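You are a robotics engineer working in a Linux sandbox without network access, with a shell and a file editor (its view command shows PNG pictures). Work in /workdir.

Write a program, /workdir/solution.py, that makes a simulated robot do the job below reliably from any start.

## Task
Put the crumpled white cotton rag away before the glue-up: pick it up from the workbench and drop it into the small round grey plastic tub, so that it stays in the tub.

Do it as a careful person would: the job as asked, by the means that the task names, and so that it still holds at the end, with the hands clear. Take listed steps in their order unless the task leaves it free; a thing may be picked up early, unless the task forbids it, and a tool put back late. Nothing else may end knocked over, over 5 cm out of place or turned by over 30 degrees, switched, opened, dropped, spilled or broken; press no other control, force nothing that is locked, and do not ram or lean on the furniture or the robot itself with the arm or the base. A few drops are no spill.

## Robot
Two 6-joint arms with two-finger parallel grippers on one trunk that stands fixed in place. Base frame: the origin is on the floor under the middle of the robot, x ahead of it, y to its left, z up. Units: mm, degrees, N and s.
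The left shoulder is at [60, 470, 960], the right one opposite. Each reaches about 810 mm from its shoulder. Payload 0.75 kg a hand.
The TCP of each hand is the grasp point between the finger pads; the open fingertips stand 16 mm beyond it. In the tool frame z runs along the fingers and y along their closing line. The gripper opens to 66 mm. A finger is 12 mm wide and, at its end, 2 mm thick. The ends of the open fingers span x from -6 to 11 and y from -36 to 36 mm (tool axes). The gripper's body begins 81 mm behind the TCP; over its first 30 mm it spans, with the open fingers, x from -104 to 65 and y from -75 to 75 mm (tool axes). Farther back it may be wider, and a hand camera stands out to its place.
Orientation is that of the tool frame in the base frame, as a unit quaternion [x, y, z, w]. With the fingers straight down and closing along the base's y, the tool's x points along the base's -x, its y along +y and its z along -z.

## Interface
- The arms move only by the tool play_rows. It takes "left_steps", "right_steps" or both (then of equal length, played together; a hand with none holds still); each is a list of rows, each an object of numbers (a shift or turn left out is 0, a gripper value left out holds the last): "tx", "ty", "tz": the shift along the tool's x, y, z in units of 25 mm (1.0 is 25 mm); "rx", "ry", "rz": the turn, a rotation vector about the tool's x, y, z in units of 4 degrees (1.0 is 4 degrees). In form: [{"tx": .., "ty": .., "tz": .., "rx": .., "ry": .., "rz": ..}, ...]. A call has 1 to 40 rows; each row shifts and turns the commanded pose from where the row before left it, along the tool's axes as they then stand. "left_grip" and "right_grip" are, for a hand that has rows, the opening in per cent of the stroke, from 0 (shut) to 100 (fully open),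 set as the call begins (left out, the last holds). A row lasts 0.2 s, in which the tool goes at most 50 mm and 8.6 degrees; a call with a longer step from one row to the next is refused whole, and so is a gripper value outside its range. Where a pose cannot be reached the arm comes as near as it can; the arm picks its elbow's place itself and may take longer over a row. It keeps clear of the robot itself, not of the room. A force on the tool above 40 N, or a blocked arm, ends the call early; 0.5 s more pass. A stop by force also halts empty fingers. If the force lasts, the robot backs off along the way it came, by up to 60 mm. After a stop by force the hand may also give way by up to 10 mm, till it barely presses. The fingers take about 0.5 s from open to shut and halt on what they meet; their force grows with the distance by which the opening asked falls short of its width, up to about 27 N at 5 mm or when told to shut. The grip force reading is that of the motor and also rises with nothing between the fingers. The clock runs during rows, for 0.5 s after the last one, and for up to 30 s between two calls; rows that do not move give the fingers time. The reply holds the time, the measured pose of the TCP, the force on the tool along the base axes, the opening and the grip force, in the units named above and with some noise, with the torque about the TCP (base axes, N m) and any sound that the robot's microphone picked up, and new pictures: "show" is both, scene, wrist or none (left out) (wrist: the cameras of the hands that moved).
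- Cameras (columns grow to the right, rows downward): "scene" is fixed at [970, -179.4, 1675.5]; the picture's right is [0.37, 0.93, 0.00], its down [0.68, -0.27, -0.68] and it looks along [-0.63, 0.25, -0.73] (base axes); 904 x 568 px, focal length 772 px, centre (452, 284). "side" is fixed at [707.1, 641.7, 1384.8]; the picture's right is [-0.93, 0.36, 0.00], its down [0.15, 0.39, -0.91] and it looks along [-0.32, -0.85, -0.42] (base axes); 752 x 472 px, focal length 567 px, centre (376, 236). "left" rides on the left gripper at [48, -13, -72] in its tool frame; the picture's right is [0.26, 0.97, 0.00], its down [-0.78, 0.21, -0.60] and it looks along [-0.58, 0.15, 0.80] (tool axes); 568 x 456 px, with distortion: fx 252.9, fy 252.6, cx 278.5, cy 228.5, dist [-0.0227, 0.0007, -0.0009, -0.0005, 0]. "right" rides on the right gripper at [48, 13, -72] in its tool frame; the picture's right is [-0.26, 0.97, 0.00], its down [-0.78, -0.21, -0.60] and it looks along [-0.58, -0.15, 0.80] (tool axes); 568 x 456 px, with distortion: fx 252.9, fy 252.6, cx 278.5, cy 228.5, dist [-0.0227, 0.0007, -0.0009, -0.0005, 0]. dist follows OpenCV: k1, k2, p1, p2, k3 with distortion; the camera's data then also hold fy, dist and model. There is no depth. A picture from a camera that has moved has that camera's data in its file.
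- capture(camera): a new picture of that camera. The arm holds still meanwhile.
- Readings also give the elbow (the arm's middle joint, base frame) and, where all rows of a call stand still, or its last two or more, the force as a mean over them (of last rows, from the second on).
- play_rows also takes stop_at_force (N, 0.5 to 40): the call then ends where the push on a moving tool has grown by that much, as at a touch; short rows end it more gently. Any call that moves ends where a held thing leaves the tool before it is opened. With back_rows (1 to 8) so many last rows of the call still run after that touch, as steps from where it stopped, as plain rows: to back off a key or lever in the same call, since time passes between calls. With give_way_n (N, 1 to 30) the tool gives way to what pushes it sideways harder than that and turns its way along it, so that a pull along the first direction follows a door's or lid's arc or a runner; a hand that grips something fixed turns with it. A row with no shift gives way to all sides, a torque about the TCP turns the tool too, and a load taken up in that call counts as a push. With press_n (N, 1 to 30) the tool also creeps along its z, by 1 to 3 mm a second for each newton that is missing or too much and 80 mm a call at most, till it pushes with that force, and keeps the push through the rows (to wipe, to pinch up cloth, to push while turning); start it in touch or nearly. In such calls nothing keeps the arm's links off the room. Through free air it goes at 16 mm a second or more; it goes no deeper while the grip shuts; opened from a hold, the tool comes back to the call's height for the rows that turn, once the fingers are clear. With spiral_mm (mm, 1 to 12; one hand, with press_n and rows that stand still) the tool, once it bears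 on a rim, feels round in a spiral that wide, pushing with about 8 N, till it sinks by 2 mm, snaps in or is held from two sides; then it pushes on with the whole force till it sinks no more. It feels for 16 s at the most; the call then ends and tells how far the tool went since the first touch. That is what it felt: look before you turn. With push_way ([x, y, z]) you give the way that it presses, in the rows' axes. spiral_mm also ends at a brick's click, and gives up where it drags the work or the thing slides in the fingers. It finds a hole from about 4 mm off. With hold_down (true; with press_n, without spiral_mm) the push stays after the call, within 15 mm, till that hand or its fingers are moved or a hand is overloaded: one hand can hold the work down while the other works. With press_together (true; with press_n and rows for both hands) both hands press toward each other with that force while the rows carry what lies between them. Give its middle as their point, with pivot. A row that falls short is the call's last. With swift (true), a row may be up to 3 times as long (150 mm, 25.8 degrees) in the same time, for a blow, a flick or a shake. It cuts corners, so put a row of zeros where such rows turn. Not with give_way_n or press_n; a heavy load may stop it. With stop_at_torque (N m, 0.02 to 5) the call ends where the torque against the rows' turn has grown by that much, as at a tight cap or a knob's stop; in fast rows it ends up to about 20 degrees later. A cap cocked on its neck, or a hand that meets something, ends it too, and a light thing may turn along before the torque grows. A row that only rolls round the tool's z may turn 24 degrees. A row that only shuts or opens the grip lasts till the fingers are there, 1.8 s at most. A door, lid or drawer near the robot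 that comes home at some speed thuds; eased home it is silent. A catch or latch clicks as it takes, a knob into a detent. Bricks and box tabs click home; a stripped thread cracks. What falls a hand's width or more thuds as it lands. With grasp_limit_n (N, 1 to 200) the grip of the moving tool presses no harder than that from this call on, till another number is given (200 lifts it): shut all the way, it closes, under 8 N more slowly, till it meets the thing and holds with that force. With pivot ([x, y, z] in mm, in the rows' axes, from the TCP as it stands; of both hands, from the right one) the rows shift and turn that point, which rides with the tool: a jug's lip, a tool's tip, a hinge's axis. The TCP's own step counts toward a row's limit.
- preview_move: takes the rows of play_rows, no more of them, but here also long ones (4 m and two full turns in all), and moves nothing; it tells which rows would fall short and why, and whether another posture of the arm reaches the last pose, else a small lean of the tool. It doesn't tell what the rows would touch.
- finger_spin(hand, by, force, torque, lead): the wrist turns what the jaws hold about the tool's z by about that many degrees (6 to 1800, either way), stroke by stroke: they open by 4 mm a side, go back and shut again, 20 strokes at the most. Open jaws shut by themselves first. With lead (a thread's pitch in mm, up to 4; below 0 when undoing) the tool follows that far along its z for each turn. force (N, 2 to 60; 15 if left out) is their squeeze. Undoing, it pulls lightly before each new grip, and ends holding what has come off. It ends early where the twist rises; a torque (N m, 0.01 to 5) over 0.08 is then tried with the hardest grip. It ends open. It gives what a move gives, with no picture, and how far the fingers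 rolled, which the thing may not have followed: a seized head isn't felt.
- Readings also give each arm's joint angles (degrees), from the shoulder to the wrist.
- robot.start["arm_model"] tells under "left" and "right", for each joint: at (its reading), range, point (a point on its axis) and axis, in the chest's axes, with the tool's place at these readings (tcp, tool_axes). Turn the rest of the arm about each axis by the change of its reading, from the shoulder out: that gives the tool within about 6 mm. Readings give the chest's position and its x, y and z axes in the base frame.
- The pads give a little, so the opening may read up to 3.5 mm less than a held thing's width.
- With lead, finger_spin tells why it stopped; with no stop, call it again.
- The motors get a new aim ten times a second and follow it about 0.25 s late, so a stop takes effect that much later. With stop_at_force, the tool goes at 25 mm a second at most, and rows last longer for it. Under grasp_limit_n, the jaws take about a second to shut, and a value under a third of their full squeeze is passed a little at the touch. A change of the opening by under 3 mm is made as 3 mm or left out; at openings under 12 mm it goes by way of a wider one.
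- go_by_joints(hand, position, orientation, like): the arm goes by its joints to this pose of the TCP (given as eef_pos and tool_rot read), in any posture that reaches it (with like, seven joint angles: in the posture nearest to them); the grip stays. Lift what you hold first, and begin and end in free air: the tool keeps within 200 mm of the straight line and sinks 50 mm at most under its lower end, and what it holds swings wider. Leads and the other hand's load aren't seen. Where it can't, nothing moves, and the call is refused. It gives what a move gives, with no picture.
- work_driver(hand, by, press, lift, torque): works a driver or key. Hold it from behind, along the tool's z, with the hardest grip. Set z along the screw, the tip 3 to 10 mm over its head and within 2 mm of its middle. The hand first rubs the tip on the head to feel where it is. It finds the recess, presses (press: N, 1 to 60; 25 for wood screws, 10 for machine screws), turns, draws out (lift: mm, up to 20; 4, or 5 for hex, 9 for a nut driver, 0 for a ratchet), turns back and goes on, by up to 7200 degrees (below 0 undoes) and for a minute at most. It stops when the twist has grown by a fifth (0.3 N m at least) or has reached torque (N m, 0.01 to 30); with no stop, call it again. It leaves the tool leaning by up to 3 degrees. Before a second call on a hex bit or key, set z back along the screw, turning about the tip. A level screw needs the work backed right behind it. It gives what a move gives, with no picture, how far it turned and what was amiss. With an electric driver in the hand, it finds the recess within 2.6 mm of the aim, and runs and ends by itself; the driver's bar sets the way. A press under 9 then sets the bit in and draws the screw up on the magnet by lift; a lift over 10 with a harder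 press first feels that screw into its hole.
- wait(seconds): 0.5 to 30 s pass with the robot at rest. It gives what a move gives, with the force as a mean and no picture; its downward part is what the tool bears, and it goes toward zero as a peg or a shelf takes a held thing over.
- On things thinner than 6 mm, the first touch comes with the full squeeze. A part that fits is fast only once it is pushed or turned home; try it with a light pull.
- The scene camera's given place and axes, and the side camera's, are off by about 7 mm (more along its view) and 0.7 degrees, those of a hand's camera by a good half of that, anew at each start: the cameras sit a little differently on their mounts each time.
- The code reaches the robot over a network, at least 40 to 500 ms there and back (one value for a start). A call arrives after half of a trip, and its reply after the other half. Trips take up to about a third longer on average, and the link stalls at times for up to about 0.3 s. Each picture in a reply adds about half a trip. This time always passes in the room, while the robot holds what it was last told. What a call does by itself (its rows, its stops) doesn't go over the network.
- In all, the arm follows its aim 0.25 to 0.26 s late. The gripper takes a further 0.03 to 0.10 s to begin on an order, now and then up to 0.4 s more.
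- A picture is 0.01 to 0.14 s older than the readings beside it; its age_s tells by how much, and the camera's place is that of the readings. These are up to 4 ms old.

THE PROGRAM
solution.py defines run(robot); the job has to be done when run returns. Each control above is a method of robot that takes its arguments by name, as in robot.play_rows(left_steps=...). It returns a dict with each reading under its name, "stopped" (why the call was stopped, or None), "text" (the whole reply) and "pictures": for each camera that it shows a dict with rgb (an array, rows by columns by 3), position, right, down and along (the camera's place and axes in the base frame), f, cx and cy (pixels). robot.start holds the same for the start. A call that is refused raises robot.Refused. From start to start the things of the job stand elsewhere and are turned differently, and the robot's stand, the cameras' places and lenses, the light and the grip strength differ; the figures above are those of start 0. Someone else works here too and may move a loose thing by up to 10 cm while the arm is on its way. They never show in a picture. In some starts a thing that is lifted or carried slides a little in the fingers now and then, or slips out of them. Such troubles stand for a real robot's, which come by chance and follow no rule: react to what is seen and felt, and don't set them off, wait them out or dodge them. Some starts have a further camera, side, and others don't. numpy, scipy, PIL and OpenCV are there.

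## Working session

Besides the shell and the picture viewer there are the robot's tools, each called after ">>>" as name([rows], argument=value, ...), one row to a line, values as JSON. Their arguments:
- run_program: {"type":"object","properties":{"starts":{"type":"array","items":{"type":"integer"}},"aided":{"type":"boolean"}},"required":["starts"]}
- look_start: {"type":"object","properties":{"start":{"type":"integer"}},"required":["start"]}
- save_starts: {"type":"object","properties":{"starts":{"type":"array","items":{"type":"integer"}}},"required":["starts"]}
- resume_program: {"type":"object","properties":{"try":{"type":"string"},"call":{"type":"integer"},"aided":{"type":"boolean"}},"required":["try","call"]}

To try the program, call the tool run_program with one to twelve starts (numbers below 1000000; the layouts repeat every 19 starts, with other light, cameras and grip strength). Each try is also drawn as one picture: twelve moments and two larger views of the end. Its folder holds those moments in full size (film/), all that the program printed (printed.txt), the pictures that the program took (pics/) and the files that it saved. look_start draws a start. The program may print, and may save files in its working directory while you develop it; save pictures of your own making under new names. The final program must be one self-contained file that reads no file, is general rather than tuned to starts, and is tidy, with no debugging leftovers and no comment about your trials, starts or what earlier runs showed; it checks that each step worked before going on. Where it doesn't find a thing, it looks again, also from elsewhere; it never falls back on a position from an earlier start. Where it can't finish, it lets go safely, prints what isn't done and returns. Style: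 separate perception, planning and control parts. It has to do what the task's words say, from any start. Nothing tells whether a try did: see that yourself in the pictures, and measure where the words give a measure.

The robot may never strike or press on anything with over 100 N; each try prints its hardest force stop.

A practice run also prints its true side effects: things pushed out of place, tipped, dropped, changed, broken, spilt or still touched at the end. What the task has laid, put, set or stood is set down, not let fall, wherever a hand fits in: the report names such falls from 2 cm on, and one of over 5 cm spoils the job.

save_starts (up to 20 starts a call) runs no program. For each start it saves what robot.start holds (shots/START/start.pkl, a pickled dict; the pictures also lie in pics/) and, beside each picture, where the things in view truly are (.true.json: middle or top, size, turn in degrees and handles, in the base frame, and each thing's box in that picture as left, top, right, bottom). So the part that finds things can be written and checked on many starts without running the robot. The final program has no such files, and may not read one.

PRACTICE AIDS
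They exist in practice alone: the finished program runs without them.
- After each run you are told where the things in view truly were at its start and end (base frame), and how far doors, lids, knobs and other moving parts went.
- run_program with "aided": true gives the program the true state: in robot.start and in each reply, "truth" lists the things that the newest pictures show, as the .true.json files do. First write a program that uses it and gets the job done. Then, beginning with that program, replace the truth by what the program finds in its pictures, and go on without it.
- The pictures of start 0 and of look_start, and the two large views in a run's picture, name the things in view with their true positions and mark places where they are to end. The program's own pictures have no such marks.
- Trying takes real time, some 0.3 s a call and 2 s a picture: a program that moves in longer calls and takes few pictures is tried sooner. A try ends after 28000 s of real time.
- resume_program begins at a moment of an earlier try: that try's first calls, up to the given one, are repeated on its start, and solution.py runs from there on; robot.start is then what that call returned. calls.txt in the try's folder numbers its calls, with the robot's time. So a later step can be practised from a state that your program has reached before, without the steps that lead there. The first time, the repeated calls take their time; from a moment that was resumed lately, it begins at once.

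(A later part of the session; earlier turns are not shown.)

View /workdir/dev/a.png

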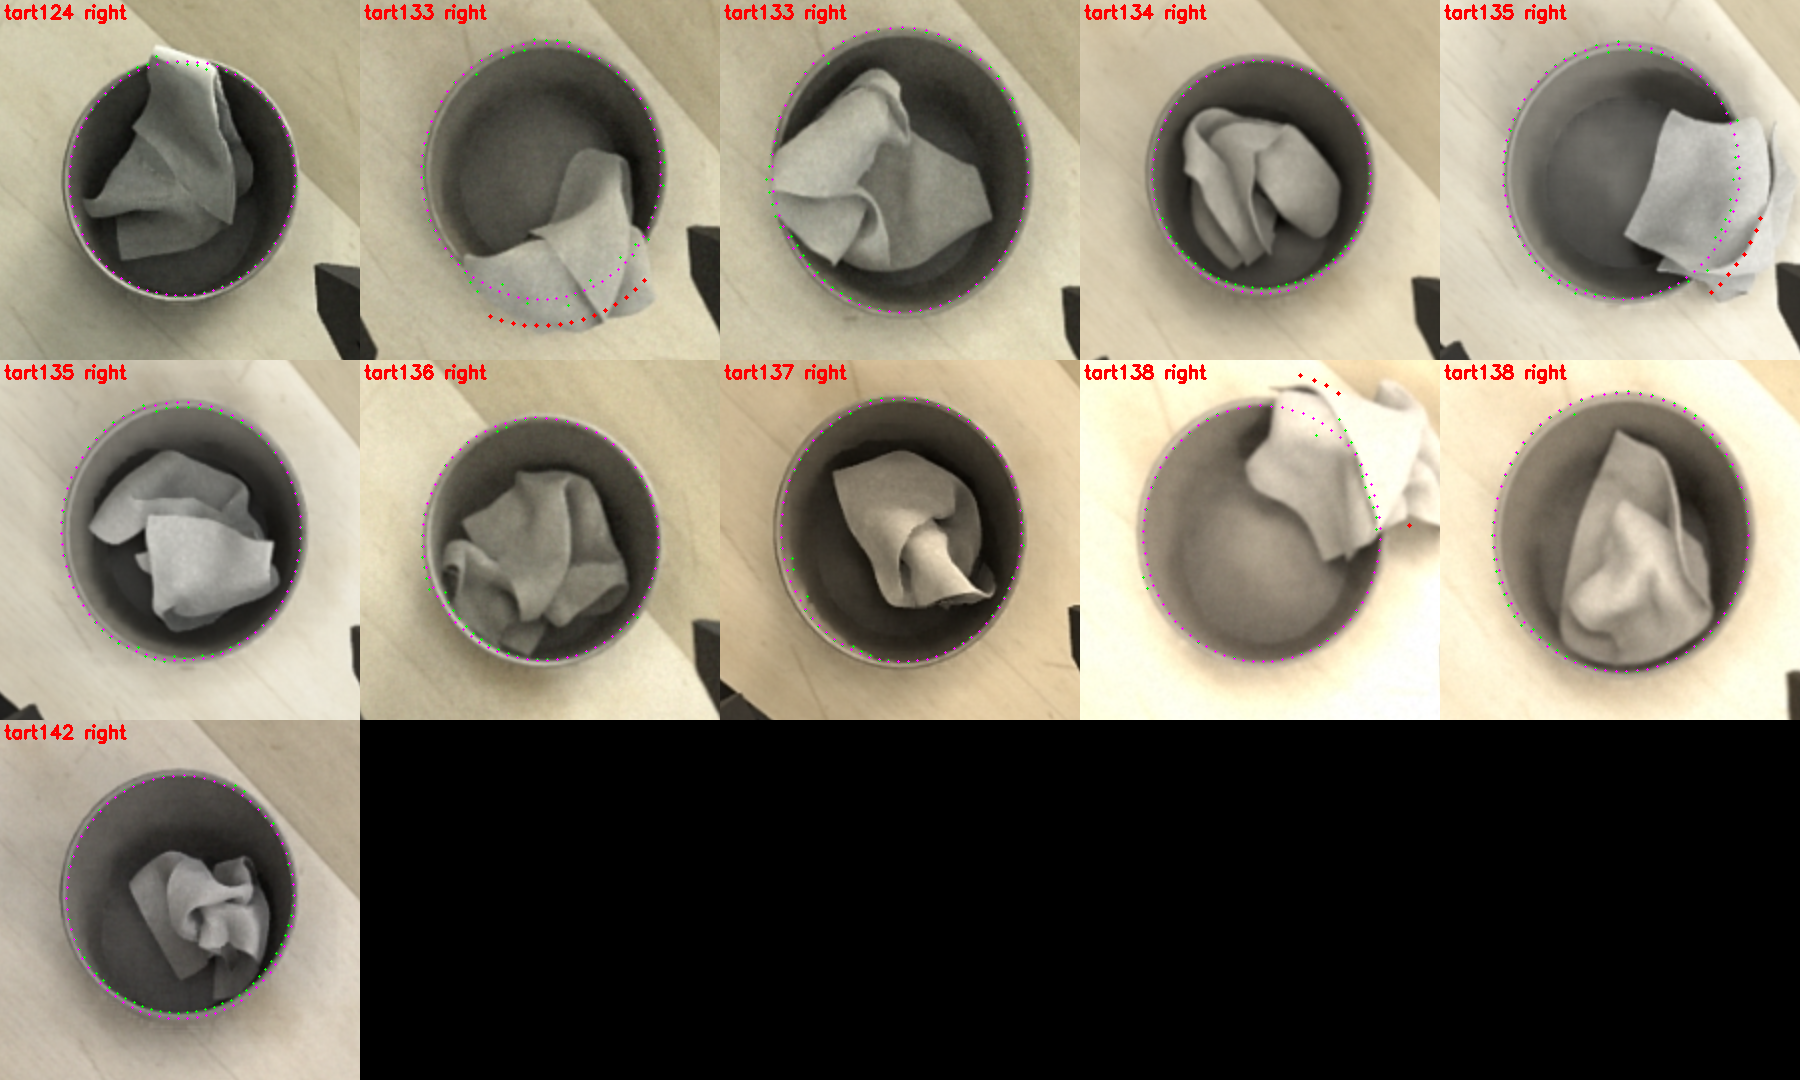

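```bash
cd /workdir; ls; ls src dev; wc -l src/*; cat src/10_head.py src/20_perception.py
```

```text
__pycache__
dev
pics
runs
shots
solution.py
src
start0
dev:
a.png
b.png
build.sh
common.py
exp1.py
hang.py
harness.py
head.py
head2.py
inj_offset.py
m_left.png
m_right.png
m_scene.png
m_side.png
montage.py
src_011
stats.py
sumry.py
t_dbg.py
t_in.py
t_plan.py
t_rag.py
t_tub.py
t_v.py
v_rag.py
v_run.py
v_top.py

src:
10_head.py
20_perception.py
21_rag.py
22_contents.py
30_planning.py
40_control.py
   38 src/10_head.py
  148 src/20_perception.py
   78 src/21_rag.py
   27 src/22_contents.py
  199 src/30_planning.py
  388 src/40_control.py
  878 total
"""Put the crumpled white rag from the workbench into the round grey tub.

Perception finds the tub by its rim and the rag by its colour against the wood.
Planning chooses the hand, the pinch and the hand's way into the tub.
Control moves the arms, checks each step and carries on from what it then sees.

Units are mm and degrees; places are in the base frame.
"""
import itertools
import math
from dataclasses import astuple, dataclass, replace

import cv2
import numpy as np
from scipy import ndimage
from scipy.optimize import least_squares
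from scipy.spatial.transform import Rotation

HANDS = ("left", "right")
UP = np.array([0.0, 0.0, 1.0])

BENCH_Z = 900.0
TUB_HEIGHT = 65.0
TUB_OUTER = 56.5
TUB_INNER = 53.5
TUB_WALL = (TUB_INNER + TUB_OUTER) / 2
RIM_Z = BENCH_Z + TUB_HEIGHT
RAG_Z = BENCH_Z + 15.0
WORK_MIDDLE = np.array([610.0, 0.0, BENCH_Z])
WORK_HALF_SIZE = (300.0, 560.0)


def at_height(point, z):
    return np.array([point[0], point[1], z], float)


def level_distance(a, b):
    return np.linalg.norm(np.asarray(a)[..., :2] - np.asarray(b)[..., :2], axis=-1)
# ---------------------------------------------------------------- perception

RIM_ANGLES = np.linspace(0, 2 * np.pi, 72, endpoint=False)
RIM_SPOKES = np.column_stack([np.cos(RIM_ANGLES), np.sin(RIM_ANGLES), 0 * RIM_ANGLES])
CELL = 2.0


class View:
    """One picture with the camera that took it."""

    def __init__(self, name, picture):
        self.name = name
        self.on_hand = name in HANDS
        red, green, self.blue = cv2.split(cv2.GaussianBlur(np.asarray(picture["rgb"], np.float32), (0, 0), 0.7) + 2)
        self.brightest = np.maximum(red, green)
        self.log_grey = np.log((red + green + self.blue) / 3)
        self.warmth = np.log((red + green) / (2 * self.blue))
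        self.woodiness = self.log_grey + self.warmth
        self.position = np.asarray(picture["position"], float)
        self.axes = np.array([picture["right"], picture["down"], picture["along"]], float)
        self.focal = np.array([picture["f"], picture.get("fy", picture["f"])])
        self.centre = np.array([picture["cx"], picture["cy"]])
        self.dist = picture.get("dist", np.zeros(5))

    def project(self, points):
        """Pixels of the points; far outside the picture for those not ahead of the camera."""
        local = (points - self.position) @ self.axes.T
        ahead = local[..., 2] > 0.35 * np.linalg.norm(local, axis=-1)
        depth = np.where(ahead, local[..., 2], np.inf)
        x, y = local[..., 0] / depth, local[..., 1] / depth
        k1, k2, p1, p2, k3 = self.dist
        r2 = x * x + y * y
        gain = 1 + r2 * (k1 + r2 * (k2 + r2 * k3))
        bent = np.stack([x * gain + 2 * p1 * x * y + p2 * (r2 + 2 * x * x),
                         y * gain + p1 * (r2 + 2 * y * y) + 2 * p2 * x * y], axis=-1)
        return np.where(ahead[..., None], bent * self.focal + self.centre, -1000.0)

    def sample(self, image, points):
        """Image values at a 2-D array of points, NaN where the picture doesn't show them."""
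        pixels = self.project(points).astype(np.float32)
        return cv2.remap(image, pixels[..., 0], pixels[..., 1], cv2.INTER_LINEAR,
                         borderMode=cv2.BORDER_CONSTANT, borderValue=(np.nan,) * 4)

    def to_level(self, points, z):
        """Where the lines of sight through the points meet the height z."""
        rays = points - self.position
        return self.position + rays * ((z - self.position[2]) / rays[..., 2:])


def level_grid(middle, half_size, z):
    """Points of a level rectangle, one for each cell of a top view."""
    xs, ys = (middle[k] + np.arange(-half_size[k], half_size[k] + 1, CELL) for k in (0, 1))
    x, y = np.meshgrid(xs, ys, indexing="ij")
    return np.stack([x, y, np.full_like(x, z)], axis=-1)


def disc(radius):
    size = 2 * int(round(radius / CELL)) + 1
    return cv2.getStructuringElement(cv2.MORPH_ELLIPSE, (size, size))


def morph(mask, operation, radius):
    return cv2.morphologyEx(mask.astype(np.uint8), operation, disc(radius)) > 0


@dataclass
class Rim:
    """The tub's rim as one camera sees it."""
    centre: np.ndarray
    tilt: np.ndarray
    seen: np.ndarray = None

    def points(self, radii):
        """Points in the rim's plane: a row for each spoke, a column for each radius."""
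        spokes = Rotation.from_rotvec([*self.tilt, 0], degrees=True).apply(RIM_SPOKES)
        return self.centre + spokes[:, None, :] * np.asarray(radii)[..., None]


def ring_candidates(view, middle, half_size, z):
    """Middles of tub-sized rings at height z that are darker inside; the best first."""
    grid = level_grid(middle, np.add(half_size, TUB_OUTER + 4), z)
    top = cv2.GaussianBlur(view.sample(view.woodiness, grid), (0, 0), 0.8)
    gx, gy = (np.nan_to_num(g) for g in np.gradient(top))
    reach = int((TUB_OUTER + 4) / CELL)
    rows, cols = np.subtract(top.shape, 2 * reach)
    score = np.zeros((rows, cols), np.float32)
    for c, s, _ in RIM_SPOKES[::2]:
        edge = np.tanh(np.maximum(gx * c + gy * s - 1.5 * np.abs(gy * c - gx * s), 0) / 0.05)
        shifts = [np.rint(reach + np.array([c, s]) * r / CELL).astype(int) for r in (TUB_INNER, TUB_OUTER)]
        score += np.maximum(*(edge[i:i + rows, j:j + cols] for i, j in shifts)) / len(RIM_SPOKES[::2])
    peaks = np.argwhere((score == ndimage.maximum_filter(score, 15)) & (score > 0.3))
    return [grid[i + reach, j + reach] for i, j in sorted(peaks, key=lambda peak: -score[tuple(peak)])]


def rim_edges(view, rim, span):
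    """The sharp outward brightening near the rim on each spoke: its radius, the expected one, and
    how clear it is, from 0 to 1. The soft shading of the tub's inner wall doesn't count."""
    faces_camera = RIM_SPOKES @ (view.position - rim.centre) > TUB_OUTER + 10
    expected = np.where(faces_camera, TUB_INNER, TUB_OUTER)
    offsets = np.arange(-16, 16.01, 0.25)
    profile = np.exp(view.sample(view.woodiness, rim.points(expected[:, None] + offsets)) / 2)
    fine, coarse = (ndimage.gaussian_filter1d(profile, sigma, axis=1, order=1) for sigma in (3, 10))
    sharp = np.nan_to_num(np.minimum(fine, 2 * (fine - coarse)) / profile) * 4
    peaks = (sharp == ndimage.maximum_filter1d(sharp, 7, axis=1)) & (sharp > 0.006) & (np.abs(offsets) < span)
    clear = np.sqrt(np.clip(sharp / 0.04, 0, 1)) * peaks
    nearest = (clear * np.exp(-(offsets / span) ** 2)).argmax(axis=1)
    return expected + offsets[nearest], expected, clear.max(axis=1)


def fit_rim(view, centre):
    """Fit the rim to the picture's edges; a hand's camera is trusted less in height and tilt."""
    slack = np.array([8.0, 1.5, 1.5] if view.on_hand else [0.5, 0.1, 0.1])
    rim = Rim(np.array(centre, float), np.zeros(2))
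    for span in (8, 6, 4, 4):
        radii, expected, clear = rim_edges(view, rim, span)
        found = clear > 0
        rays = rim.points(radii[:, None])[found, 0] - view.position

        def misfit(p):
            normal = Rotation.from_rotvec([p[3], p[4], 0], degrees=True).apply(UP)
            hits = view.position + rays * ((p[:3] - view.position) @ normal / (rays @ normal))[:, None]
            gap = np.linalg.norm(hits - p[:3], axis=1) - expected[found]
            return np.concatenate([gap / np.hypot(gap, span / 3) * 2, (p[2:] - [RIM_Z, 0, 0]) / slack])

        fitted = least_squares(misfit, [*rim.centre, *rim.tilt]).x
        rim = Rim(fitted[:3], fitted[3:])
    rim.seen = rim_edges(view, rim, 3.5)[2]
    return rim


def tub_likeness(view, rim):
    """A tub has a clear rim at the right height, is grey but not black, and has wood behind it."""
    colours = Colours(view, rim.points(np.r_[15, 30, 45, np.arange(TUB_OUTER + 5, TUB_OUTER + 90, 6)]))
    if not colours.shown[:, :3].any() or not 0.08 < np.nanmedian(colours.whiteness[:, :3]) < 2:
        return 0.0
    behind = RIM_SPOKES @ (view.position - rim.centre) < TUB_OUTER + 10
    on_wood = np.mean(colours.tone[behind, 3] > -0.12)
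    return rim.seen.mean() * (0.8 + 0.2 * on_wood) - ((rim.centre[2] - RIM_Z) / 90) ** 2


def find_tub(view, near=None):
    """The tub's rim, near the given place or else anywhere on the bench; or None."""
    middle, half_size, least = (WORK_MIDDLE, WORK_HALF_SIZE, 0.55) if near is None else (near, (130, 130), 0.5)
    heights, count = ((-20, -10, 0, 10, 20), 2) if view.on_hand else ((0,), 6)
    rims = [fit_rim(view, centre) for height in heights
            for centre in ring_candidates(view, middle, half_size, RIM_Z + height)[:count]]
    best = max(rims, key=lambda rim: tub_likeness(view, rim), default=None)
    return best if best and tub_likeness(view, best) > least else None
```

```bash
cd /workdir; cat src/21_rag.py src/22_contents.py
```

```text
class Colours:
    """A 2-D array of points on and over the bench, sorted by their colour in a picture."""

    def __init__(self, view, points):
        # Shade makes the wood warmer; with the brightness added in, all of it has one tone.
        tone = view.sample(view.warmth + 0.28 * view.log_grey, points)
        glare = view.sample(view.brightest, points) > 253
        self.shown = np.isfinite(tone)
        lit = self.shown & ~glare
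        bench = lit & (tone > (np.percentile(tone[lit], 90) - 0.12 if lit.any() else 0))
        blue = view.sample(view.blue, points)
        self.tone = tone - (np.median(tone[bench]) if bench.any() else np.nan)
        self.whiteness = blue / (np.median(blue[bench]) if bench.any() else np.nan)
        self.wood = (self.tone > -0.07) | glare
        self.pale = (self.tone < -0.09) & ~glare
        self.dark = self.tone < -0.40


@dataclass
class Rag:
    """The cells of the bench that the rag covers, and the tub's place, as one camera sees them."""
    camera: str
    cells: np.ndarray
    tub: np.ndarray
    score: float

    @property
    def centre(self):
        return self.cells.mean(axis=0)


def behind_tub(view, tub, grid):
    """Which points of a level grid the tub hides from the camera."""
    hidden = np.zeros(grid.shape[:2], bool)
    for z in np.linspace(tub[2] - TUB_HEIGHT, tub[2], 8):
        hidden |= level_distance(view.to_level(grid, z), tub) < TUB_OUTER + 5
    return hidden


def rag_likeness(colours, blob):
    """From 0 to 1: is the blob rag-sized, set in wood and whiter than that wood?"""
    border = morph(blob, cv2.MORPH_DILATE, 12) & ~morph(blob, cv2.MORPH_DILATE, 6) & colours.shown
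    wood = border & colours.wood
    area = blob.sum() * CELL ** 2
    if area < 1000 or wood.sum() < 10:
        return 0.0
    whiteness = np.nanpercentile(colours.whiteness[blob], 90)
    contrast = whiteness / np.median(colours.whiteness[wood])
    return (min(area / 6000, 1, (17000 / area) ** 2)
            * min(wood.sum() / border.sum() / 0.85, 1)
            * min(whiteness / 0.9, 1) ** 2 * min(contrast, 1) ** 2
            * np.interp(np.nanmedian(colours.tone[blob]), [-0.4, -0.25], [0.2, 1]))


def find_rags(view, tub, near=None):
    """What might be the rag, near the given place or else anywhere outside the tub; the best first."""
    rim = find_tub(view, tub)
    tub = rim.centre if rim else tub
    grid = level_grid(*((WORK_MIDDLE, WORK_HALF_SIZE) if near is None else (near, (200, 200))), RAG_Z)
    colours = Colours(view, grid)
    dark = morph(morph(colours.dark, cv2.MORPH_OPEN, 5), cv2.MORPH_DILATE, 4)
    cloth = morph(colours.pale & ~dark & ~behind_tub(view, tub, grid), cv2.MORPH_OPEN, 4)
    cloth = ndimage.binary_fill_holes(morph(cloth, cv2.MORPH_CLOSE, 6))
    labels, count = ndimage.label(morph(cloth, cv2.MORPH_OPEN, 8))
    blobs = [labels == label for label in range(1, count + 1)]
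    rags = [Rag(view.name, grid[blob], tub, rag_likeness(colours, blob)) for blob in blobs]
    return sorted((rag for rag in rags if rag.score > 0.25), key=lambda rag: -rag.score)


def free_places(view, radius):
    """Places on the bench with bare wood all round them."""
    grid = level_grid(WORK_MIDDLE, WORK_HALF_SIZE, BENCH_Z)
    colours = Colours(view, grid)
    bare = morph(colours.wood & (colours.whiteness > 0.6), cv2.MORPH_CLOSE, 2)
    room = ndimage.distance_transform_edt(np.pad(bare, 1))[1:-1, 1:-1] * CELL
    return grid[::10, ::10][room[::10, ::10] > radius]


@dataclass
class Contents:
    """Whether cloth lies within the rim, and the way from the tub's middle to cloth across it."""
    filled: bool
    overhang: np.ndarray | None


def look_into(view, rim, debug=None):
    """Judge a picture taken from above the tub: cloth shows its folds, and hides the rim's edge."""
    inside = level_grid(rim.centre, (TUB_INNER, TUB_INNER), rim.centre[2])
    slope = np.hypot(*np.gradient(cv2.GaussianBlur(view.sample(view.log_grey, inside), (0, 0), 0.7)))
    folds = np.mean(slope[level_distance(inside, rim.centre) < TUB_INNER - 9] > 0.08)

    across = view.sample(view.log_grey, rim.points(np.arange(TUB_INNER - 3, TUB_OUTER + 3.1, 0.5)))
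    edge = np.abs(across[:, 4:] - across[:, :-4]).max(axis=1)
    colours = Colours(view, rim.points(np.arange(TUB_OUTER + 6, TUB_OUTER + 80, 2.0)))
    cloth = colours.pale & (colours.whiteness > 0.4)
    covered = (cloth[:, :3].mean(axis=1) > 0.6) & (edge < 0.25)
    run = ndimage.uniform_filter1d(covered.astype(float), 5, mode="wrap")
    overhang = None
    if run.max() > 0.7:
        overhang = RIM_SPOKES[ndimage.gaussian_filter1d(run, 3, mode="wrap").argmax()]
    if debug is not None:
        debug.update(locals())
    return Contents(folds > 0.27, overhang)
```

```bash
cd /workdir; cat src/30_planning.py
```

```text
# ------------------------------------------------------------------ planning

SHOULDERS = {"left": np.array([60.0, 470.0, 960.0]), "right": np.array([60.0, -470.0, 960.0])}
FINGERS_DOWN = Rotation.from_euler("y", 180, degrees=True)
TCP_TO_WRIST = 200.0
EASY_STRETCH = 575.0
FULL_STRETCH = 593.0
MAX_LEAN_ON_BENCH = 58
MAX_LEAN_IN_AIR = 70
MAX_ROLL = 165.0
STROKE = 66.0
CARRY_Z = 1150.0
CLEAR_Z = RIM_Z + 40.0
BENCH_PINCH_Z = BENCH_Z + 7.0

# The hanging rag is about as wide as the tub, and lies outward of the leaning fingers. Brushing it
# along the rim on the way down folds its flaps in: (outward, sideways, above the release).
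WAY_IN = ((-35, 0, 80), (-35, 0, 30), (-30, 25, 20), (-25, -25, 12), (-15, 0, 5), (10, 0, 0))


@dataclass(frozen=True)
class Pose:
    """A place of the TCP. From straight down the fingers lean away from the shoulder and
    sideways to that; roll turns the hand about them."""
    position: np.ndarray
    lean: float = 0.0
    side_lean: float = 0.0
    roll: float = 0.0


def hand_points():
    """Points all through the room that the open hand takes up, in tool axes."""
    # Along the hand: z, the least and the most x, and half the width in y.
    sections = np.array([(-200, -104, 65, 75), (-81, -104, 65, 75), (-80, -25, 40, 75),
                         (-45, -22, 40, 52), (16, -6, 11, 36)], float)
    points = []
    for z in [*np.arange(16, -81, -8.0), *np.arange(-81, -200, -15.0)]:
        low, high, half = (np.interp(z, sections[:, 0], sections[:, k]) for k in (1, 2, 3))
        across = [np.linspace(a, b, 2 + int((b - a) / 12)) for a, b in ((low, high), (-half, half))]
        points += itertools.product(*across, [z])
    return np.array(points)


HAND = hand_points()


def release_z(lean):
    """The lowest height of the TCP at which the fingers' undersides stay above the rim."""
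    return RIM_Z + max(15, 16 + 40 * np.sin(np.radians(lean)) - 43 * np.cos(np.radians(lean)))


def wall_clearance(points, tub):
    """The least distance from the points to the tub's wall."""
    beside = np.abs(level_distance(points, tub) - TUB_WALL)
    return np.hypot(beside, np.maximum(points[:, 2] - RIM_Z, 0)).min()


class Planner:
    """Poses and paths for one arm."""

    def __init__(self, hand):
        self.shoulder = SHOULDERS[hand]
        self.stretch_given_up = 0.0

    def bearing(self, point):
        dx, dy = (point - self.shoulder)[:2]
        return np.degrees(np.arctan2(dy, dx))

    def facing(self, point):
        return Rotation.from_euler("z", self.bearing(point), degrees=True)

    def beside(self, point, outward, sideways, z):
        """A place at height z, shifted from the point away from the shoulder and across that."""
        return at_height(point + self.facing(point).apply([outward, sideways, 0]), z)

    def rotation(self, pose):
        tilt, roll = Rotation.from_rotvec([[pose.side_lean, -pose.lean, 0], [0, 0, pose.roll]], degrees=True)
        return self.facing(pose.position) * tilt * FINGERS_DOWN * roll

    def pose_from(self, position, rotation):
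        local = self.facing(position).inv() * rotation
        x, y, z = local.apply([0, 0, 1])
        lean, side_lean = np.degrees(np.arctan2(np.hypot(x, y), -z)) * np.array([x, y]) / (np.hypot(x, y) + 1e-12)
        pose = Pose(position, lean, side_lean)
        return replace(pose, roll=(self.rotation(pose).inv() * rotation).as_rotvec(degrees=True)[2])

    def reaches(self, pose, max_lean=MAX_LEAN_IN_AIR):
        """Near full stretch the joints' friction reads as a large force, so the arm
        stretches that far only when the hand can't lean much more."""
        x, y, z = pose.position - self.shoulder
        tilt = math.hypot(pose.lean, pose.side_lean)
        back = TCP_TO_WRIST * math.sin(math.radians(tilt)) / (tilt + 1e-9)
        stretch = math.hypot(math.hypot(x, y) - back * pose.lean, back * pose.side_lean,
                             z + TCP_TO_WRIST * math.cos(math.radians(tilt)))
        allowed = EASY_STRETCH + (FULL_STRETCH - EASY_STRETCH) * max(1 - (max_lean - tilt) / 15, 0)
        return stretch <= allowed - self.stretch_given_up

    def leaning(self, pose):
        """The pose, leant as much farther as it takes to reach it; None if that is too much."""
        leans = [pose.lean, *range(int(pose.lean) + 1, MAX_LEAN_IN_AIR + 1)]
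        return next(filter(self.reaches, (replace(pose, lean=lean) for lean in leans)), None)

    def path(self, start, goals, step):
        """Poses a row apart, on arcs about the shoulder, so that they all stay within reach."""
        def polar(pose):
            radius = level_distance(pose.position, self.shoulder)
            return np.array([radius, pose.position[2], self.bearing(pose.position), *astuple(pose)[1:]])

        poses = []
        for goal in goals:
            first, last = polar(start), polar(goal)
            length = np.linalg.norm(goal.position - start.position)
            rows = int(max(length / step, np.abs(last - first)[2:].sum() / 8)) + 1
            for radius, z, bearing, *angles in np.linspace(first, last, rows + 1)[1:]:
                way = np.array([np.cos(np.radians(bearing)), np.sin(np.radians(bearing)), 0])
                poses.append(Pose(at_height(self.shoulder + radius * way, z), *angles))
            start = goal
        return poses

    def lookout(self, point):
        """Well above and short of the point, with a wide view of it."""
        radius = level_distance(point, self.shoulder)
        return self.leaning(Pose(self.beside(point, np.clip(radius - 230, 250, 600) - radius, 0, 1130)))

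    def pointing_at(self, point, height, least_lean, roll=0.0):
        """The fingers point at the point from that much higher up."""
        poses = (Pose(self.beside(point, -height * np.tan(np.radians(lean)), 0, point[2] + height), lean, 0.0, roll)
                 for lean in range(least_lean, 80))
        return next(filter(self.reaches, poses), None)

    def raised(self, pose, z=CARRY_Z):
        """The pose at height z, drawn in towards the shoulder if it can't be reached there."""
        radius = level_distance(pose.position, self.shoulder)
        least = np.clip(radius - 690, 0, 60) * np.clip((z - pose.position[2]) / 150, 0, 1)
        nearer = (replace(pose, position=self.beside(pose.position, -inward, 0, z)) for inward in least + np.arange(0, 200, 5))
        return next(filter(None, map(self.leaning, nearer)), None)

    def way_into(self, tub):
        """Poses from high over the tub down to the release; None if the tub is too far."""
        for lean in range(32, MAX_LEAN_IN_AIR + 1):
            way = [Pose(self.beside(tub, outward, sideways, release_z(lean) + up), lean) for outward, sideways, up in WAY_IN]
            if all(map(self.reaches, way)):
                return [self.raised(way[0]), *way]
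        return None

    def clears(self, pinch, tub, margin):
        """Does the open hand keep clear of the bench and the tub, on its way down to the pinch?"""
        points = self.rotation(pinch).apply(HAND) + pinch.position
        # The bench stops the fingertips, and with them the hand, above a pose that lies too deep.
        points[:, 2] += max(BENCH_Z - points[HAND[:, 2] > 0, 2].min(), 0)
        if points[HAND[:, 2] < -30, 2].min() < BENCH_Z + 3 or wall_clearance(points, tub) < margin:
            return False
        above = self.raised(pinch, CLEAR_Z)
        return above is not None and all(wall_clearance(self.rotation(pose).apply(HAND) + pose.position, tub) >= margin
                                         for pose in self.path(pinch, [above], 25))

    def pinch(self, spots, jaw_cost, tub, margin):
        """The cheapest pinch at one of the (cost, place) spots that is in reach and clear, and its cost.
        jaw_cost rates the line along which the fingers close."""
        options = []
        for tilt, swing in itertools.product(range(1, MAX_LEAN_ON_BENCH + 1, 3), range(-60, 61, 15)):
            lean, side_lean = tilt * math.cos(math.radians(swing)), tilt * math.sin(math.radians(swing))
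            poses = [(cost, Pose(place, lean, side_lean)) for cost, place in spots]
            poses = [(cost, pose) for cost, pose in poses if self.reaches(pose, MAX_LEAN_ON_BENCH)]
            if poses:
                x, y, _ = self.rotation(poses[0][1]).as_matrix().T
                for roll in np.arange(-MAX_ROLL, MAX_ROLL + 1, 15):
                    jaws = y * math.cos(math.radians(roll)) - x * math.sin(math.radians(roll))
                    effort = 0.3 * tilt + 0.4 * abs(swing) + 0.1 * abs(roll) + jaw_cost(jaws)
                    options += [(cost + effort, pose, roll) for cost, pose in poses if effort < np.inf]
        for cost, pose, roll in sorted(options, key=lambda option: option[0]):
            if self.clears(replace(pose, roll=roll), tub, margin):
                return replace(pose, roll=roll), cost
        return None, np.inf

    def pinch_on_bench(self, rag):
        """A pinch as near to the middle of the rag as may be, with both fingertips on the bench."""
        middle = self.beside(rag.centre, 2, 0, BENCH_PINCH_Z)
        places = [middle + (dx, dy, 0) for dx in range(-60, 61, 15) for dy in range(-60, 61, 15)]
        spots = [(level_distance(place, middle), place) for place in places
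                 if np.sum(level_distance(rag.cells, place) < 12) * CELL ** 2 > 160]
        return self.pinch(spots, lambda jaws: 0 if abs(jaws[2]) < 0.15 else np.inf, rag.tub, 12)

    def pinch_on_rim(self, tub, overhang):
        """A pinch of the cloth just outside the rim. The fingers close along the rim, so as not to take the wall."""
        def jaw_cost(jaws):
            across, slope = abs(jaws @ overhang), abs(jaws[2])
            return 60 * across + 40 * slope if across < 0.3 and slope < 0.65 else np.inf

        spots = [(2 * gap + 2 * height, at_height(tub + (TUB_OUTER + gap) * overhang, RIM_Z + height))
                 for gap in (5, 10, 15, 20) for height in (-6, 0, 6, 12, 18)]
        return self.pinch(spots, jaw_cost, tub, 1.5)

    def tuck(self, pinch, tub, overhang):
        """Poses that draw a pinched flap in over the rim, and lower it into the tub."""
        places = at_height(tub, CLEAR_Z + 10), at_height(tub - 15 * overhang, release_z(pinch.lean) + 5)
        return [self.leaning(replace(pinch, position=place)) for place in places]
```

```bash
cd /workdir; cat src/40_control.py; cat dev/build.sh; cat dev/inj_offset.py
```

```text
# ------------------------------------------------------------------- control

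ROWS_PER_CALL = 40
MAX_ROUNDS = 16
MAX_TUCKS = 3
RELEASE_OPENING = 42.0
LOOKOUT_POINTS = {"left": ((680, 150), (520, -60), (520, 330)), "right": ((520, -60), (680, 100), (620, -280))}


class Setback(Exception):
    """A step didn't work; the job goes on from what is then seen."""


class Hopeless(Exception):
    """The job can't be finished."""


class Arm:
    """Moves one arm, and keeps track of the pose that it was last told."""

    def __init__(self, robot, name):
        self.robot = robot
        self.name = name
        self.plan = Planner(name)
        self.read(robot.start)
        self.pose = self.home = self.measured
        self.opening = STROKE
        self.empty_pinches = 0

    def read(self, reply):
        position = np.array(reply[f"{self.name}_eef_pos"], float)
        self.measured = self.plan.pose_from(position, Rotation.from_quat(reply[f"{self.name}_tool_rot"]))
        self.width = reply[f"{self.name}_width"]

    @property
    def holds(self):
        return self.opening == 0 and self.width > 0.7

    def play(self, poses):
        """Play a row for each pose."""
        rows = []
        for before, after in zip([self.pose, *poses], poses):
            to_tool = self.plan.rotation(before).inv()
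            shift = to_tool.apply(after.position - before.position) / 25
            turn = (to_tool * self.plan.rotation(after)).as_rotvec(degrees=True) / 4
            rows.append(dict(zip(("tx", "ty", "tz", "rx", "ry", "rz"), map(float, [*shift, *turn]))))
        try:
            reply = self.robot.play_rows(**{f"{self.name}_steps": rows, f"{self.name}_grip": 100 * self.opening / STROKE})
        except self.robot.Refused as refusal:
            raise Setback(f"a move of the {self.name} arm was refused: {refusal}") from refusal
        self.read(reply)
        # A stop makes the measured pose the commanded one.
        self.pose = self.measured if reply["stopped"] else poses[-1]
        if reply["stopped"]:
            if "force" in reply["stopped"]:
                self.plan.stretch_given_up = min(self.plan.stretch_given_up + 5, 15)
            raise Setback(reply["stopped"])
        if level_distance(self.measured.position, self.pose.position) > 30:
            raise Setback(f"the {self.name} arm is off its path")

    def move(self, *goals, step=25.0):
        if None in goals:
            raise Setback(f"a pose is out of the {self.name} arm's reach")
        path = self.plan.path(self.pose, goals, step)
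        for first in range(0, len(path), ROWS_PER_CALL):
            self.play(path[first:first + ROWS_PER_CALL])

    def grip(self, opening):
        self.opening = opening
        self.play([self.pose] * 2)

    def rise(self):
        """Straight up until clear of the tub, and on to the carrying height."""
        if self.pose.position[2] < CLEAR_Z:
            self.move(self.plan.raised(self.pose, CLEAR_Z), self.plan.raised(self.pose), step=15.0)
        elif self.pose.position[2] < RIM_Z + 130:
            self.move(self.plan.raised(self.pose), step=20.0)

    def travel(self, pose):
        """Go to a pose by way of the carrying height."""
        if pose is None:
            raise Setback(f"a pose is out of the {self.name} arm's reach")
        self.rise()
        self.move(self.plan.raised(pose), pose)

    def pinch(self, pose):
        """Come down on the rag, take it and draw it up a little."""
        above = self.plan.raised(pose, CLEAR_Z)
        if pose.side_lean or pose.roll:
            self.travel(self.plan.raised(pose))
        self.move(above, step=15.0)
        self.move(pose, step=10.0)
        if self.measured.position[2] > pose.position[2] + 12:
            # The fingertips bear on something; they close more freely with less push.
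            self.move(replace(pose, position=at_height(pose.position, self.measured.position[2] - 9)))
        self.grip(0.0)
        self.move(above, step=12.0)
        self.empty_pinches = 0 if self.holds else self.empty_pinches + 1
        if not self.holds:
            raise Setback("the fingers came up empty")

    def carry(self, *goals, step=25.0):
        self.move(*goals, step=step)
        if not self.holds:
            raise Setback("the rag slipped out")

    def let_go(self):
        """Open part way, so as to stay clear of the tub's wall, and rise."""
        self.grip(RELEASE_OPENING)
        if self.width < RELEASE_OPENING / 2:
            self.grip(RELEASE_OPENING + 4)
        self.rise()
        self.grip(STROKE)

    def lay_down(self, place):
        pose = self.plan.leaning(Pose(at_height(place, BENCH_Z + 40)))
        self.rise()
        self.carry(pose and self.plan.raised(pose))
        self.carry(pose, step=12.0)
        self.let_go()


class Job:
    """Does the steps in turn, and after each setback goes on from how things then stand."""

    def __init__(self, robot):
        self.robot = robot
        self.arms = [Arm(robot, name) for name in HANDS]
        self.fixed_cameras = [name for name in ("scene", "side") if name in robot.start["pictures"]]
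        self.tub = None
        self.corrections = {}
        self.aimed_with = None
        self.picked_at = None
        self.false_rags = []
        self.failed_searches = 0
        self.tucks = 0
        self.contents = Contents(False, None)

    def other(self, arm):
        return self.arms[1 - self.arms.index(arm)]

    def holder(self):
        return next((arm for arm in self.arms if arm.holds), None)

    def nearest_arm(self, place):
        return min(self.arms, key=lambda arm: level_distance(place, arm.plan.shoulder))

    def view(self, camera):
        return View(camera, self.robot.capture(camera=camera)["pictures"][camera])

    def views_from_everywhere(self):
        """Pictures from the cameras as they stand, and then from the free hands' lookouts."""
        free = [arm for arm in self.arms if not arm.holds]
        for camera in self.fixed_cameras + [arm.name for arm in free]:
            yield self.view(camera)
        for arm in free:
            self.corrections.pop(arm.name, None)
            for point in LOOKOUT_POINTS[arm.name]:
                arm.rise()
                arm.move(arm.plan.lookout(at_height(point, BENCH_Z)))
                yield self.view(arm.name)
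            arm.move(arm.home)
        for camera in self.fixed_cameras:
            yield self.view(camera)

    def search_tub(self):
        for view in self.views_from_everywhere():
            rim = find_tub(view)
            if rim:
                self.tub = at_height(rim.centre + self.corrections.get(view.name, 0), RIM_Z)
                return
        raise Hopeless("the tub was not found")

    def search_rag(self):
        found = []
        for view in self.views_from_everywhere():
            found += [rag for rag in find_rags(view, self.tub)
                      if all(level_distance(rag.centre, place) > 50 for place in self.false_rags)]
            if any(rag.score > 0.68 for rag in found):
                break
        if found:
            return max(found, key=lambda rag: rag.score)
        self.false_rags.clear()
        self.failed_searches += 1
        raise (Setback if self.failed_searches < 2 else Hopeless)("the rag was not found")

    def follow_tub(self, cameras):
        """Update the tub's place from the first camera that sees it; how far it has moved, or None."""
        for camera in cameras:
            rim = find_tub(self.view(camera), self.tub)
            if rim:
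                tub = at_height(rim.centre + self.corrections.get(camera, 0), RIM_Z)
                shift = level_distance(tub, self.tub)
                if shift > 8:
                    self.tub = tub
                return shift
        return None

    def watching_cameras(self, arm):
        cameras = ["scene", self.other(arm).name, "side"]
        return [camera for camera in cameras if camera in self.corrections] or self.fixed_cameras

    def stand_by(self, arm):
        """Put a free hand out of the way, where it has the tub in view."""
        lookout = arm.plan.lookout(self.tub)
        if np.linalg.norm(lookout.position - arm.pose.position) > 25 or arm.pose.roll or arm.pose.side_lean:
            self.corrections.pop(arm.name, None)
            arm.rise()
            arm.move(lookout)

    def learn_correction(self, camera):
        rim = find_tub(self.view(camera), self.tub)
        self.corrections.pop(camera, None)
        if rim and level_distance(rim.centre, self.tub) < 70:
            self.corrections[camera] = self.tub - rim.centre

    def close_look_at_tub(self, arm, height, least_lean, roll=0.0):
        """Centre the hand's camera on the tub; its picture, and the rim in it."""
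        self.stand_by(self.other(arm))
        self.corrections.pop(arm.name, None)
        self.aimed_with = None
        for _ in range(3):
            arm.travel(arm.plan.pointing_at(self.tub, height, least_lean, roll))
            view = self.view(arm.name)
            rim = find_tub(view, self.tub)
            if rim is None:
                break
            shift = level_distance(rim.centre, self.tub)
            self.tub = at_height(rim.centre, RIM_Z)
            if shift < 22:
                return view, rim
        self.stand_by(arm)
        self.search_tub()
        raise Setback("the tub was not where the hand looked")

    def aim(self, arm):
        """Find the tub with the hand that is to go into it, and set the other cameras right by that."""
        self.close_look_at_tub(arm, 80, 42)
        for camera in self.fixed_cameras + [self.other(arm).name]:
            self.learn_correction(camera)
        self.aimed_with = arm

    def inspect(self):
        self.follow_tub(self.fixed_cameras)
        arm = self.nearest_arm(self.tub)
        roll = MAX_ROLL if arm.name == "right" else -MAX_ROLL
        self.contents = look_into(*self.close_look_at_tub(arm, 165, 14, roll))

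    def choose_arm(self, rag):
        """The arm with the easiest pinch; if it can be, one that also reaches the tub."""
        def cost(arm):
            way = arm.plan.way_into(self.tub)
            return arm.plan.pinch_on_bench(rag)[1] + (0.3 * way[-1].lean if way else 100)

        costs = [cost(arm) for arm in self.arms]
        return self.arms[np.argmin(costs)] if np.isfinite(min(costs)) else self.nearest_arm(rag.centre)

    def close_look_at_rag(self, arm, sighting):
        """The rag as the hand's camera sees it from near by; a weak sighting needs a clear close look."""
        place = sighting.centre + self.corrections.get(sighting.camera, 0)
        for height in (90, 120, 90, 160):
            arm.travel(arm.plan.pointing_at(place, height, 40))
            self.follow_tub(self.watching_cameras(arm))
            rags = [rag for rag in find_rags(self.view(arm.name), self.tub, place)
                    if level_distance(rag.centre, place) < 130 and rag.score + sighting.score > 1.05]
            if rags:
                rag = max(rags, key=lambda rag: rag.score - level_distance(rag.centre, place) / 250)
                if level_distance(rag.centre, place) < 35:
                    return rag
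                place = rag.centre
        self.false_rags.append(sighting.centre)
        raise Setback("the rag was not where the hand looked")

    def pick_from_bench(self, sighting):
        arm = self.choose_arm(sighting)
        if self.aimed_with is not arm and arm.plan.way_into(self.tub):
            self.aim(arm)
        self.stand_by(self.other(arm))
        pose, _ = arm.plan.pinch_on_bench(self.close_look_at_rag(arm, sighting))
        if pose is None:
            raise Setback("the fingers can't get at the rag")
        self.picked_at = pose.position
        arm.pinch(replace(pose, position=pose.position - min(4 * arm.empty_pinches, 12) * UP))

    def pick_from_rim(self):
        """Take a rag that lies over the rim; if most of it is inside, just tuck the rest in."""
        overhang = self.contents.overhang
        self.tucks += 1
        arm = min(self.arms, key=lambda arm: arm.plan.pinch_on_rim(self.tub, overhang)[1])
        self.aim(arm)
        pose, _ = arm.plan.pinch_on_rim(self.tub, overhang)
        if pose is None:
            raise Setback("the fingers can't get at the rag")
        arm.travel(arm.plan.raised(pose))
        arm.pinch(replace(pose, position=pose.position - 6 * arm.empty_pinches * UP))
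        if self.contents.filled:
            arm.carry(*arm.plan.tuck(pose, self.tub, overhang), step=10.0)
            arm.let_go()

    def put_in_tub(self, arm):
        helper = self.other(arm)
        arm.rise()
        for _ in range(5):
            self.stand_by(helper)
            if helper.name not in self.corrections:
                self.learn_correction(helper.name)
            way = arm.plan.way_into(self.tub)
            if way is None:
                return self.pass_on(arm)
            arm.carry(way[0])
            shift = self.follow_tub(self.watching_cameras(arm))
            if shift is None:
                arm.carry(arm.plan.lookout(self.tub))
                self.search_tub()
            elif shift <= 8:
                arm.carry(way[1], step=15.0)
                arm.carry(*way[2:], step=8.0)
                return arm.let_go()
        raise Setback("the tub didn't stay in its place")

    def pass_on(self, arm):
        """Lay the rag down where the other hand, which reaches the tub, can take it."""
        places = np.vstack([free_places(self.view(camera), 80) for camera in self.fixed_cameras])
        reach = np.maximum(*(level_distance(places, each.plan.shoulder) for each in self.arms))
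        fit = (level_distance(places, self.tub) > 190) & (reach < 740)
        if self.other(arm).plan.way_into(self.tub) is None or not fit.any():
            raise Hopeless("the tub is out of reach")
        arm.lay_down(places[fit][reach[fit].argmin()])

    def next_step(self):
        """Do what comes next; True when there is nothing more to do."""
        if self.holder():
            self.put_in_tub(self.holder())
            return False
        for arm in self.arms:
            arm.rise()
            if arm.opening != STROKE:
                arm.grip(STROKE)
        if self.tub is None:
            self.search_tub()
        if self.picked_at is not None:
            self.inspect()
            if self.contents.overhang is not None and self.tucks < MAX_TUCKS:
                self.pick_from_rim()
                return False
            if self.contents.filled:
                return True
            for arm in self.arms:
                self.stand_by(arm)
        self.pick_from_bench(self.search_rag())
        return False

    def work(self):
        for _ in range(MAX_ROUNDS):
            try:
                if self.next_step():
                    return
            except Setback as setback:
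                print(f"Setback: {setback}.")
        raise Hopeless("there were too many setbacks")

    def withdraw(self):
        """Lay down a rag that is still held, and take the hands back to where they began."""
        for arm in self.arms:
            for _ in range(3):
                try:
                    if arm.holds:
                        arm.lay_down(self.picked_at)
                    arm.rise()
                    arm.opening = STROKE
                    arm.move(arm.home)
                    break
                except Setback as setback:
                    print(f"Setback: {setback}.")


def run(robot):
    job = Job(robot)
    try:
        job.work()
        whole = job.contents.overhang is None
        report = "The rag lies in the tub." if whole else "Not quite done: a flap of the rag still lies over the tub's rim."
    except Hopeless as reason:
        report = f"Not done: the rag is not known to be in the tub, as {reason}."
    job.withdraw()
    print(report)
#!/bin/bash
# build.sh [clean | dev [inject file]]
cd /workdir
cat src/[0-9]*.py > solution.py
if [ "$1" = dev ]; then cat dev/harness.py >> solution.py; [ -n "$2" ] && cat dev/$2 >> solution.py; fi
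python3 -m py_compile solution.py && echo built $@
def _inject(robot,rng):
    put=Job.put_in_tub; way=Planner.way_into; n=[0]
    a=np.radians(rng.choice([0,0,180,90,-90,45,-45])); m=rng.uniform(24,40)
    _t('INJECT offset',round(np.degrees(a)),round(m))
    def w(self,tub):
        r=way(self,tub)
        if r is None: return r
        r=[self.leaning(replace(p,position=self.beside(p.position,m*np.cos(a),m*np.sin(a),p.position[2]+12*(i>1)))) or p for i,p in enumerate(r)]
        return r
    def p(self,arm):
        n[0]+=1
        if n[0]==1: Planner.way_into=w
        try: return put(self,arm)
        finally: Planner.way_into=way
    Job.put_in_tub=p
```

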